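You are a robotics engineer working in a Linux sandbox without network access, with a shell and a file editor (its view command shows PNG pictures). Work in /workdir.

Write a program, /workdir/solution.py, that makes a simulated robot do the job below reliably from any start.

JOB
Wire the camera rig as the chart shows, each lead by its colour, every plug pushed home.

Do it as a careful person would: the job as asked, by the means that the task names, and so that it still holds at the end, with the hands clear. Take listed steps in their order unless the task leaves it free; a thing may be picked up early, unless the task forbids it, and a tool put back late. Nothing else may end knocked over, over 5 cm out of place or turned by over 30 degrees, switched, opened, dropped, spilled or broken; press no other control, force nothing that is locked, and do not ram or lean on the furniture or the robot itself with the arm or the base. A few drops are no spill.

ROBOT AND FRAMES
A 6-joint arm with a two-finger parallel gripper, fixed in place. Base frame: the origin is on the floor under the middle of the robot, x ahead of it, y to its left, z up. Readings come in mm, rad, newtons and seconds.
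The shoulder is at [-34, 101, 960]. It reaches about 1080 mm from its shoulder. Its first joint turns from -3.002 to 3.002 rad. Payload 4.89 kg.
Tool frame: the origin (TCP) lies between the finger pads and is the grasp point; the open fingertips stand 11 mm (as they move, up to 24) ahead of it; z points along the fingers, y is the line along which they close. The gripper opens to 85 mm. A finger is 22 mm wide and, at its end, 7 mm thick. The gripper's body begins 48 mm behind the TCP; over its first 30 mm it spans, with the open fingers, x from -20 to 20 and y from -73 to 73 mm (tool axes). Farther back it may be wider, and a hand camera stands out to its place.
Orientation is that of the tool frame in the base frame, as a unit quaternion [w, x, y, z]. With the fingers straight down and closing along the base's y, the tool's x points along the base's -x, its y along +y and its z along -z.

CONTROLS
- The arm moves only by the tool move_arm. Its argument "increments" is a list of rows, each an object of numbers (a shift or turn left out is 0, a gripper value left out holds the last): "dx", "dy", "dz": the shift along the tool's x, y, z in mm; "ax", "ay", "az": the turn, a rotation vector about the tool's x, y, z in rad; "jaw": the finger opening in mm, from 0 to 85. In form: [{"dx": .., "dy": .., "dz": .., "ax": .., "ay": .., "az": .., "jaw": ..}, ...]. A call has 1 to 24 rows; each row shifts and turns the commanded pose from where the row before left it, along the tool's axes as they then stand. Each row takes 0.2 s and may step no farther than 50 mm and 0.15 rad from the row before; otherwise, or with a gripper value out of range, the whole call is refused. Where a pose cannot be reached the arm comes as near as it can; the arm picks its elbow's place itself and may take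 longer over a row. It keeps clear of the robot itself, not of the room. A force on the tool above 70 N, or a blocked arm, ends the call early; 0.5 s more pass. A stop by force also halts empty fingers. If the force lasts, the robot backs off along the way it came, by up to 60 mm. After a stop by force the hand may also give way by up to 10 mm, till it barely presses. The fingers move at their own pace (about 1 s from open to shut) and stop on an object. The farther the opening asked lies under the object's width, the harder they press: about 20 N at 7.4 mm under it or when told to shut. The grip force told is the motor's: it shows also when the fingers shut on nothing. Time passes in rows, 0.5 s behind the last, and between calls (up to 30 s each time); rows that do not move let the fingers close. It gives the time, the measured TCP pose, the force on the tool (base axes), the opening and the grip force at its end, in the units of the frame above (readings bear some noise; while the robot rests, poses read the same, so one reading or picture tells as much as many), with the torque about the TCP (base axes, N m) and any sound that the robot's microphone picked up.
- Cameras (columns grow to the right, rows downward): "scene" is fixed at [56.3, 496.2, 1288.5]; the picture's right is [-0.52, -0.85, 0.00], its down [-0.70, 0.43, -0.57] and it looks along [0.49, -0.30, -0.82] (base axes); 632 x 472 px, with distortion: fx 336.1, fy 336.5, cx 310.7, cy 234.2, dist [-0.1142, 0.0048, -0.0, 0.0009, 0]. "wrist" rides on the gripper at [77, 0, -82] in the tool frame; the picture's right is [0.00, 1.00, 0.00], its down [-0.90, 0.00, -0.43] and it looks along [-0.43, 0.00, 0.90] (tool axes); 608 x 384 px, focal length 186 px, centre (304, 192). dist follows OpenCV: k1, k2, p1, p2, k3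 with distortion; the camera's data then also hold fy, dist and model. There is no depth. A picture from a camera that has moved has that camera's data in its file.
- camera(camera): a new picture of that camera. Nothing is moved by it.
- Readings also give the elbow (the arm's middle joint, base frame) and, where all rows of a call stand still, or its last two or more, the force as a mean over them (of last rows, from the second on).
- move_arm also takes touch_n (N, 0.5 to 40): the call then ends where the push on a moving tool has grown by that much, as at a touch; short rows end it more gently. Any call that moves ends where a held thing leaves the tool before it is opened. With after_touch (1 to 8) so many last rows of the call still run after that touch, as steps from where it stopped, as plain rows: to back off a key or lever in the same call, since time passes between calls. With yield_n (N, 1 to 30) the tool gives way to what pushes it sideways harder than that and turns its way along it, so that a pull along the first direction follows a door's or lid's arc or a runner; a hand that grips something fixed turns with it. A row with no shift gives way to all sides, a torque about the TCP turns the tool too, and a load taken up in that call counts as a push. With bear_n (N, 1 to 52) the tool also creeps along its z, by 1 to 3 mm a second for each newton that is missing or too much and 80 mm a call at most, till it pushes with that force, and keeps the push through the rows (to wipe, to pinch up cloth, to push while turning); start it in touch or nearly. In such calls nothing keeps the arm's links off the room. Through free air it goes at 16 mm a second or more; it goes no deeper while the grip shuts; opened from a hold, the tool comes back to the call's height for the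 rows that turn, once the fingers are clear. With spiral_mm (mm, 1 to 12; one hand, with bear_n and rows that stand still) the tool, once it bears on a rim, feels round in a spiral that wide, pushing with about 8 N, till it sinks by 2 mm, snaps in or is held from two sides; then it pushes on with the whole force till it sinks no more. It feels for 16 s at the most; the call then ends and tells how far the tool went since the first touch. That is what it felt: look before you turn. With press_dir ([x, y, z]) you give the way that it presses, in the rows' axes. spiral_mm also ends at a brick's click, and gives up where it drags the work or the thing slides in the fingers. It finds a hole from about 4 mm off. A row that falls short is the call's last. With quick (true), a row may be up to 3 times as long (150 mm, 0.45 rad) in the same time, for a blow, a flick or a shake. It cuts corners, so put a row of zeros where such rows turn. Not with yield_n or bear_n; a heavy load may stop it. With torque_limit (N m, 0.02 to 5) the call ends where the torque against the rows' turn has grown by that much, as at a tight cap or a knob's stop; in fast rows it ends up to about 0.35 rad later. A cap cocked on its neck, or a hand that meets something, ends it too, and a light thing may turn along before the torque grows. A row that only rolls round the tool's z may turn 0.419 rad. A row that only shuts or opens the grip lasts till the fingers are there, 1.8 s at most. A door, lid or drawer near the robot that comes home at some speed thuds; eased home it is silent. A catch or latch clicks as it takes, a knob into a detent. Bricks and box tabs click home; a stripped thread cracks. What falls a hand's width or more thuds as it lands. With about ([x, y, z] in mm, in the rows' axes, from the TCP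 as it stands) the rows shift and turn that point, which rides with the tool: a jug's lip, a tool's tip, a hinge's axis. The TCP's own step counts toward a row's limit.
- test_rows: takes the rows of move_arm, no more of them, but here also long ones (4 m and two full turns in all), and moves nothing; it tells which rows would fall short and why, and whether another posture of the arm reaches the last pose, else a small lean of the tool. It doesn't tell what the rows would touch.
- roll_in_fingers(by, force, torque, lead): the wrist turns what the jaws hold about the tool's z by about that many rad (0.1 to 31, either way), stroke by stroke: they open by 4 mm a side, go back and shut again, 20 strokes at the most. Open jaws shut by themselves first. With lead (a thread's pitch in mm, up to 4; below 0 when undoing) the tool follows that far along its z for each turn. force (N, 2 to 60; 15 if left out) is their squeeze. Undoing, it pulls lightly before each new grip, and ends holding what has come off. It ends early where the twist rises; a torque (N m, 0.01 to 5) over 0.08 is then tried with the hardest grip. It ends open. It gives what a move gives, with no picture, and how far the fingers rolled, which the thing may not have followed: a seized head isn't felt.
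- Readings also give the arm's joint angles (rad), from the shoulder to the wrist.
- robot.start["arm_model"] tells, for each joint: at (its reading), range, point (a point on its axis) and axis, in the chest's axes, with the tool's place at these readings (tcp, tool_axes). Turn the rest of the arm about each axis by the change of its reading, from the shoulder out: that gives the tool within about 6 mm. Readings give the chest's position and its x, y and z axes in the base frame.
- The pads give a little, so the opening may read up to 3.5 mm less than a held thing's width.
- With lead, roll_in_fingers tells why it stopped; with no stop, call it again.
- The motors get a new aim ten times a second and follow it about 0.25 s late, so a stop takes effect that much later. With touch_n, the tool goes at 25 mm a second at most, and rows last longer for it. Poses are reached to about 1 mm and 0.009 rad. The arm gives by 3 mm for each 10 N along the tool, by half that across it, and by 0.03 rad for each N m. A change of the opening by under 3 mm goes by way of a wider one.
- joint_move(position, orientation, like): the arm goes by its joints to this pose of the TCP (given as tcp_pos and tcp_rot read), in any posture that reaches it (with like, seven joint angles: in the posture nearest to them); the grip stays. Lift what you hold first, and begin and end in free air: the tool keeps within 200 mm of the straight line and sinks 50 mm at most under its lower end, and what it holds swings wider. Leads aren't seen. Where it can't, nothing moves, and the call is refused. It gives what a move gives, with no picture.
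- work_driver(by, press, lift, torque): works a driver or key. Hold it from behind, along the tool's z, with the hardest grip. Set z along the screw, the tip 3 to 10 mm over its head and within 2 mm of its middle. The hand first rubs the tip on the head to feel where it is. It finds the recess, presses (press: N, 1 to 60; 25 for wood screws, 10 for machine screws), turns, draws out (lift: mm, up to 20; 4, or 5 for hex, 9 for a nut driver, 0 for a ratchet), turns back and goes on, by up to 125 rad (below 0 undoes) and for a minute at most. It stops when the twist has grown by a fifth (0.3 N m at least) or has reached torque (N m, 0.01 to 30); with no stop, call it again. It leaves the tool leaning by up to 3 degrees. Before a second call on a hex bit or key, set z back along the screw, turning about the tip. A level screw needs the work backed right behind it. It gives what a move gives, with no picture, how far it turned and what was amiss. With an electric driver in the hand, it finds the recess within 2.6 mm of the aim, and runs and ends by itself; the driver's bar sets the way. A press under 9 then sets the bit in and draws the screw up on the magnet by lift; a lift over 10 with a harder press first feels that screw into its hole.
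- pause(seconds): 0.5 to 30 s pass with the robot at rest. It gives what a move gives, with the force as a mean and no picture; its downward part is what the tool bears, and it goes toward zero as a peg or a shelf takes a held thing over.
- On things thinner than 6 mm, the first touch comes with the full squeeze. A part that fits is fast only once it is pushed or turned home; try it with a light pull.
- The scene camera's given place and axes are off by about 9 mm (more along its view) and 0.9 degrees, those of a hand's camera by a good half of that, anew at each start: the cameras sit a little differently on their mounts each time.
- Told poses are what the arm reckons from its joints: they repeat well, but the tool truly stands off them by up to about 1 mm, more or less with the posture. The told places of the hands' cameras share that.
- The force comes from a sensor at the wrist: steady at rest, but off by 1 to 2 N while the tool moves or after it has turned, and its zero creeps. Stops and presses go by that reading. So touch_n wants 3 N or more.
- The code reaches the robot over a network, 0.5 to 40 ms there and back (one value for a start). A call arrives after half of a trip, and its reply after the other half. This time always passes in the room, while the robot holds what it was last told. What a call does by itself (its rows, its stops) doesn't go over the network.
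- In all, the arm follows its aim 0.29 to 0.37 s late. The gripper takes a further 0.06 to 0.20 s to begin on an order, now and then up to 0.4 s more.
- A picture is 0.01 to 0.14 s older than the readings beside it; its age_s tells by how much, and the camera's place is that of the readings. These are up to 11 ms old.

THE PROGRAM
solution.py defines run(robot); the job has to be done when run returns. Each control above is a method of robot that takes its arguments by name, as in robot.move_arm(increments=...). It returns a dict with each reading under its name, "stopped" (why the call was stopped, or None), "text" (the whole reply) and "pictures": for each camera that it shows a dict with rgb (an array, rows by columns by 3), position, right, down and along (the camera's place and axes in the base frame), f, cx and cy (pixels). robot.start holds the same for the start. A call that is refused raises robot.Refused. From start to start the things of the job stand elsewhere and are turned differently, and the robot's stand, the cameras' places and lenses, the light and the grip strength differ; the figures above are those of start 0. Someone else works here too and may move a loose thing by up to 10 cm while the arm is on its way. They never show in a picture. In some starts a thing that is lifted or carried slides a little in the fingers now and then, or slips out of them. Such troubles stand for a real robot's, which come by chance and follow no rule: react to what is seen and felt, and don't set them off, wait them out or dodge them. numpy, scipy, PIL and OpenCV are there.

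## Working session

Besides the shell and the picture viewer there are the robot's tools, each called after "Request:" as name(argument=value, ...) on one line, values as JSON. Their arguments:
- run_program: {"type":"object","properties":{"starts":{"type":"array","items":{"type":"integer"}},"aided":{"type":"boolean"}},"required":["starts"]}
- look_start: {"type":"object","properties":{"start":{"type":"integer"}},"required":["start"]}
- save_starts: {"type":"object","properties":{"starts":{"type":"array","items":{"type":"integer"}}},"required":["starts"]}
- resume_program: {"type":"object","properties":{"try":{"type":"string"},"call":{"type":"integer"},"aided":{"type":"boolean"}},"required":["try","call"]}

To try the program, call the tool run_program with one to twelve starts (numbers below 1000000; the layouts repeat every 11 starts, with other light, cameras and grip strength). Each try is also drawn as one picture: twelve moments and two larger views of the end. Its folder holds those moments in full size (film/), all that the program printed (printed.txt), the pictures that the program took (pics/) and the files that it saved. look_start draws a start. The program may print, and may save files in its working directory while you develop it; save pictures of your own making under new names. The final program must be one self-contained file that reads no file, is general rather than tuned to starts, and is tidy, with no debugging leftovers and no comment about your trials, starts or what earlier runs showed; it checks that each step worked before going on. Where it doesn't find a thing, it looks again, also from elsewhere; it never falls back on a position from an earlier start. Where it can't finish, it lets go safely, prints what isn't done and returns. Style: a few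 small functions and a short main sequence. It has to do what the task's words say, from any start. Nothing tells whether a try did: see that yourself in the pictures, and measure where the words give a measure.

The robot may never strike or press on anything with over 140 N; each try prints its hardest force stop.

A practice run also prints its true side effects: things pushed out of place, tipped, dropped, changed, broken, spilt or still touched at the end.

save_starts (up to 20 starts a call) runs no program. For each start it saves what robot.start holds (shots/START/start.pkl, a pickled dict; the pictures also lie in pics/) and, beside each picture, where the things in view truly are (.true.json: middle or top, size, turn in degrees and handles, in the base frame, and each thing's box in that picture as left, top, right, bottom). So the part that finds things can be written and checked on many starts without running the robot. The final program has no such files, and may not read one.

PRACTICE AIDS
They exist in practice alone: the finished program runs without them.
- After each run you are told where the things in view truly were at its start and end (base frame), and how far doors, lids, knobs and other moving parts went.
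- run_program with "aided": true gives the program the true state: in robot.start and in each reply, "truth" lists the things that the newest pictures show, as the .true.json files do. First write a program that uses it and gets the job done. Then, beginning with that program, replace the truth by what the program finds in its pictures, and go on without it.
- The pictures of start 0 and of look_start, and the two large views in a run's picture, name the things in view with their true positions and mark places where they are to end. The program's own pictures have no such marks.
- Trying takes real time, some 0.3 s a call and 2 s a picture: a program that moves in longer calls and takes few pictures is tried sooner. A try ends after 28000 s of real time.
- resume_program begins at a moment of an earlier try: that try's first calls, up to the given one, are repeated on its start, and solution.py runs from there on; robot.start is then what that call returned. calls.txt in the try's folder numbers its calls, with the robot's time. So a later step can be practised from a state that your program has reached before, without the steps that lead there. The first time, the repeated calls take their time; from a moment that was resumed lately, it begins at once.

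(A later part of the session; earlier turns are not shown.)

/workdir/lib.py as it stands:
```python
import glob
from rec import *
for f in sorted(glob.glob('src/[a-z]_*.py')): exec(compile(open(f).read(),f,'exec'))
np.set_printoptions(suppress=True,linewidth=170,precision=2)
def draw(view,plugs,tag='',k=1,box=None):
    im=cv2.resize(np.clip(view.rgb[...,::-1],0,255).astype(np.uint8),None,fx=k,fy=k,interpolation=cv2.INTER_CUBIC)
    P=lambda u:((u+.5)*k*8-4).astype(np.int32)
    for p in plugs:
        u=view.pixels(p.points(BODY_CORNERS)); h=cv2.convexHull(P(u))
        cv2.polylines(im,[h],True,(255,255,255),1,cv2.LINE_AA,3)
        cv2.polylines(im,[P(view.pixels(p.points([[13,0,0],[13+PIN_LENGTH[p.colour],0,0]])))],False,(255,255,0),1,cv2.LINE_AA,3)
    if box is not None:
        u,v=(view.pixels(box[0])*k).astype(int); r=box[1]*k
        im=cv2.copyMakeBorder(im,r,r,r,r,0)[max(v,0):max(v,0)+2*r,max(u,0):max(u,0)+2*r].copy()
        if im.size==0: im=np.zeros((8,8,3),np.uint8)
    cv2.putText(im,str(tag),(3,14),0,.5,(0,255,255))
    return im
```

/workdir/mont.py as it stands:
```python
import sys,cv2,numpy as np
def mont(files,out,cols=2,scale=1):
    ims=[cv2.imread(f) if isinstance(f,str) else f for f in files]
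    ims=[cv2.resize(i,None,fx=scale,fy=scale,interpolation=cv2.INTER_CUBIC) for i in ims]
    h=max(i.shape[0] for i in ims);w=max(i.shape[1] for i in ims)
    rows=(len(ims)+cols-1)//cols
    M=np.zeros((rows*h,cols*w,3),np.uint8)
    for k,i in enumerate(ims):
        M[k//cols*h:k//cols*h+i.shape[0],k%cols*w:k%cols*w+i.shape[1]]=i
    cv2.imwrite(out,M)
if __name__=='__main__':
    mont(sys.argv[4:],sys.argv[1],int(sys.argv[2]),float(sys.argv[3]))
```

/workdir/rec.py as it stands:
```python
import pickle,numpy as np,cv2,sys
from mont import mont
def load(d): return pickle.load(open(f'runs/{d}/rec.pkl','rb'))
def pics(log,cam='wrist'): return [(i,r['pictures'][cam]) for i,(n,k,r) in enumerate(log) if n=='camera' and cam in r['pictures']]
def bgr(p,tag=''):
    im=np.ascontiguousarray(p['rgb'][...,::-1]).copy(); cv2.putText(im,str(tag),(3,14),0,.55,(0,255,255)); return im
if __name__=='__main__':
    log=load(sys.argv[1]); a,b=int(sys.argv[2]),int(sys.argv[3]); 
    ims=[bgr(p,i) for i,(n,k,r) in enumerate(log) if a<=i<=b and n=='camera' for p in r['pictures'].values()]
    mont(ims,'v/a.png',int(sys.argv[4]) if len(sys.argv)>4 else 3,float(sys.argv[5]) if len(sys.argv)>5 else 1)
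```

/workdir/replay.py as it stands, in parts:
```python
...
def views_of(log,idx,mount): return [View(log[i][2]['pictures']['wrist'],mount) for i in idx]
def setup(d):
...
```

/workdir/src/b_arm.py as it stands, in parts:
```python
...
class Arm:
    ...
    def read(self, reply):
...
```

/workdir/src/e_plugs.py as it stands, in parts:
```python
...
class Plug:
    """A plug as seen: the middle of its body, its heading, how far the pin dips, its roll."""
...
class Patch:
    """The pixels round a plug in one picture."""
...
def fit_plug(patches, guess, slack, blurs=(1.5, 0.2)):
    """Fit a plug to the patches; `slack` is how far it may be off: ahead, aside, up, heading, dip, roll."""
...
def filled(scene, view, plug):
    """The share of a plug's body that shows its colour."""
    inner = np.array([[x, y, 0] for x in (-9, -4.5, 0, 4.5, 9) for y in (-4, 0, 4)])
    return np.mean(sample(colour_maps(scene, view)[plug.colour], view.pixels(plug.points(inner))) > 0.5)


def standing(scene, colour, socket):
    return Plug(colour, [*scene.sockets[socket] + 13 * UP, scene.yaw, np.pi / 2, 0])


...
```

```bash
cd /workdir; cat > t15.py <<'E'
from replay import *
d=sys.argv[1]
log,P,steps,mount,scene=setup(d)
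t=open(f'runs/{d}/log.txt').read()
S=dict((int(a),eval(b)) for a,b in re.findall(r'^\[(\d+)\] \d+s (\[.*\])',t,re.M))
col={k:c for c,v in scene.wiring.items() for k in v}
for s in eval('steps[%s]'%sys.argv[2]):
    V=views_of(log,[i for i in P if i<s][-5:],mount); o=[]
    for k in S[s]:
        g=standing(scene,col[k],k); pa=[Patch(scene,v,col[k],g.place,22) for v in V if filled(scene,v,g)>.7]
        if len(pa)<2: o.append('%d:-'%k); continue
        f=min((fit_plug(pa,Plug(g.colour,g.state+[0,0,0,h,0,0]),[1,1,6,.5,0,0]) for h in (0,.78)),key=lambda p:p.misfit)
        o.append('%d:%.1f'%(k,f.place[2]-g.place[2]))
    print(s,' '.join(o))
E
python3 t15.py 009_start2 11:
```

```text
307 1:5.2 2:2.7 5:3.5 7:2.6
339 1:4.8 2:2.7 5:3.6 7:2.5 9:2.1
373 0:9.0 1:5.3 2:2.7 5:3.5 7:2.6 9:2.6
398 0:8.7 1:5.6 2:3.0 5:4.0 7:2.8 9:2.8
423 0:8.2 1:5.5 2:2.7 5:3.6 7:2.5 9:2.1
448 0:8.6 1:6.0 2:2.8 5:3.5 7:2.7 9:1.9
473 0:8.4 1:6.6 2:2.7 5:3.7 7:2.5 9:2.6
507 0:7.1 1:6.0 2:2.8 5:3.7 6:3.2 7:2.8 9:2.0
540 0:6.7 1:6.1 2:2.9 3:2.9 5:3.7 6:2.0 7:2.9 9:2.1
572 0:6.9 1:6.5 2:3.0 3:2.5 5:3.8 6:2.6 7:2.6 8:2.5 9:1.9
597 0:6.8 1:6.1 2:2.8 3:2.2 5:3.6 6:2.9 7:2.5 8:2.6 9:1.9
631 0:7.1 1:6.3 2:2.9 3:2.6 4:4.7 5:4.0 6:2.7 7:2.5 8:2.5 9:1.9
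656 0:7.1 1:6.2 2:2.5 3:2.1 4:4.4 5:4.0 6:2.7 7:2.4 8:2.5 9:1.7
688 0:7.4 1:6.5 2:3.1 3:- 4:3.9 5:4.2 6:3.5 7:2.6 8:2.7 9:2.1 11:3.4
703 0:7.2 1:6.2 2:2.7 3:- 4:3.9 5:3.9 6:3.1 7:2.4 8:2.4 9:1.9 11:3.3
730 0:8.8 1:- 2:2.7 3:- 4:3.3 5:4.1 6:4.8 7:1.5 8:2.9 9:2.3 11:3.7
752 0:8.1 1:- 2:2.4 3:- 4:3.1 5:3.9 6:4.0 7:1.3 8:2.6 9:2.2 11:3.7
774 0:8.5 1:- 2:2.7 3:- 4:3.1 5:3.8 6:5.3 7:1.5 8:3.0 9:2.3 11:3.7
```

```bash
cd /workdir; dmesg 2>/dev/null | grep -i -E "oom|killed" | tail -3; python3 - <<'E'
import re,numpy as np
from rec import *
out=[]
for k in (0,1,2,3,6,7,9):
    t=open(f'runs/009_start{k}/log.txt').read(); log=load(f'009_start{k}')
    ST=re.split(r'\n(?=\[\d+\])',t)[1:]
    for a in ST:
        i=int(re.match(r'\[(\d+)',a)[1]); s=re.search(r'seen (\w+) \[(.*?)\]',a); L=re.findall(r'lean (\S+)',a)
        if not s: continue
        q=np.array(s[2].split(),float)
        if abs(q[5])>11 or abs(q[4])>8:
            for j in range(i,min(i+14,len(log))):
                n,kw,r=log[j]
                if n=='move_arm' and kw['increments'][0].get('jaw')==0: out.append('L%s d%.0f r%.0f z%.0f w%.1f>%.1f'%(L[-1],q[4],q[5],q[2],r['width'],log[j+2][2]['width'])); break
print(' | '.join(out))
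E
```

```text
L0 d2 r-13 z747 w14.0>14.0 | L0 d3 r-13 z748 w14.0>14.0 | L0 d2 r-16 z748 w14.0>14.0 | L0 d2 r-16 z748 w14.0>14.0 | L0 d2 r-18 z748 w14.0>14.0 | L0 d2 r-19 z748 w14.0>14.0 | L0 d2 r-20 z749 w14.0>14.0 | L0 d1 r-20 z749 w14.0>14.0 | L0 d2 r-20 z749 w14.0>14.0 | L0 d2 r-21 z749 w14.0>14.0 | L0 d2 r-20 z748 w14.0>14.0 | L0 d2 r-20 z748 w14.0>14.0 | L0 d1 r-20 z749 w14.0>14.0 | L0 d2 r-19 z749 w14.0>14.0 | L0 d1 r-21 z749 w14.3>14.3 | L0 d3 r-21 z749 w14.0>14.0 | L0 d2 r-21 z749 w14.7>14.7 | L0 d2 r-21 z749 w14.0>14.0 | L0 d3 r-20 z749 w14.0>14.0 | L0 d2 r-19 z749 w14.0>14.0 | L0 d24 r-23 z754 w14.1>14.1 | L0 d1 r16 z748 w14.1>14.1 | L0 d1 r18 z748 w14.1>14.1 | L0 d1 r19 z748 w14.1>14.1 | L0 d1 r16 z749 w14.1>14.1 | L0 d2 r16 z748 w14.1>14.1 | L0 d16 r-8 z750 w14.0>14.0 | L0.8 d2 r-19 z748 w19.2>22.8 | L0.8 d2 r-20 z748 w19.2>22.8 | L0 d3 r-13 z749 w14.1>14.1 | L0 d1 r-21 z749 w14.1>14.1 | L0 d3 r-11 z749 w19.1>19.1 | L0 d1 r-23 z749 w14.5>14.1 | L0 d2 r-21 z749 w18.5>18.5 | L0 d2 r-18 z749 w14.5>14.5 | L0 d3 r-17 z749 w14.1>14.1 | L0 d3 r-14 z749 w14.1>14.1 | L0 d1 r-19 z749 w14.1>14.1 | L0 d2 r-20 z749 w18.9>18.9 | L0 d1 r-19 z749 w14.1>14.1 | L0 d2 r-20 z749 w18.5>18.5 | L0 d3 r-17 z749 w18.1>18.1 | L0 d1 r-19 z748 w14.1>14.1 | L0 d0 r-15 z749 w14.5>14.5 | L0.8 d1 r-22 z748 w14.0>14.0 | L0 d14 r2 z750 w14.0>14.0 | L0.95 d8 r18 z750 w14.0>14.0 | L0 d17 r-6 z750 w14.0>14.0 | L0 d2 r16 z752 w14.0>14.0 | L0.95 d9 r-8 z748 w14.0>14.0 | L1.1 d0 r13 z748 w14.0>14.0 | L0.95 d1 r-13 z748 w14.0>14.0 | L0 d16 r4 z750 w14.0>14.0
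```

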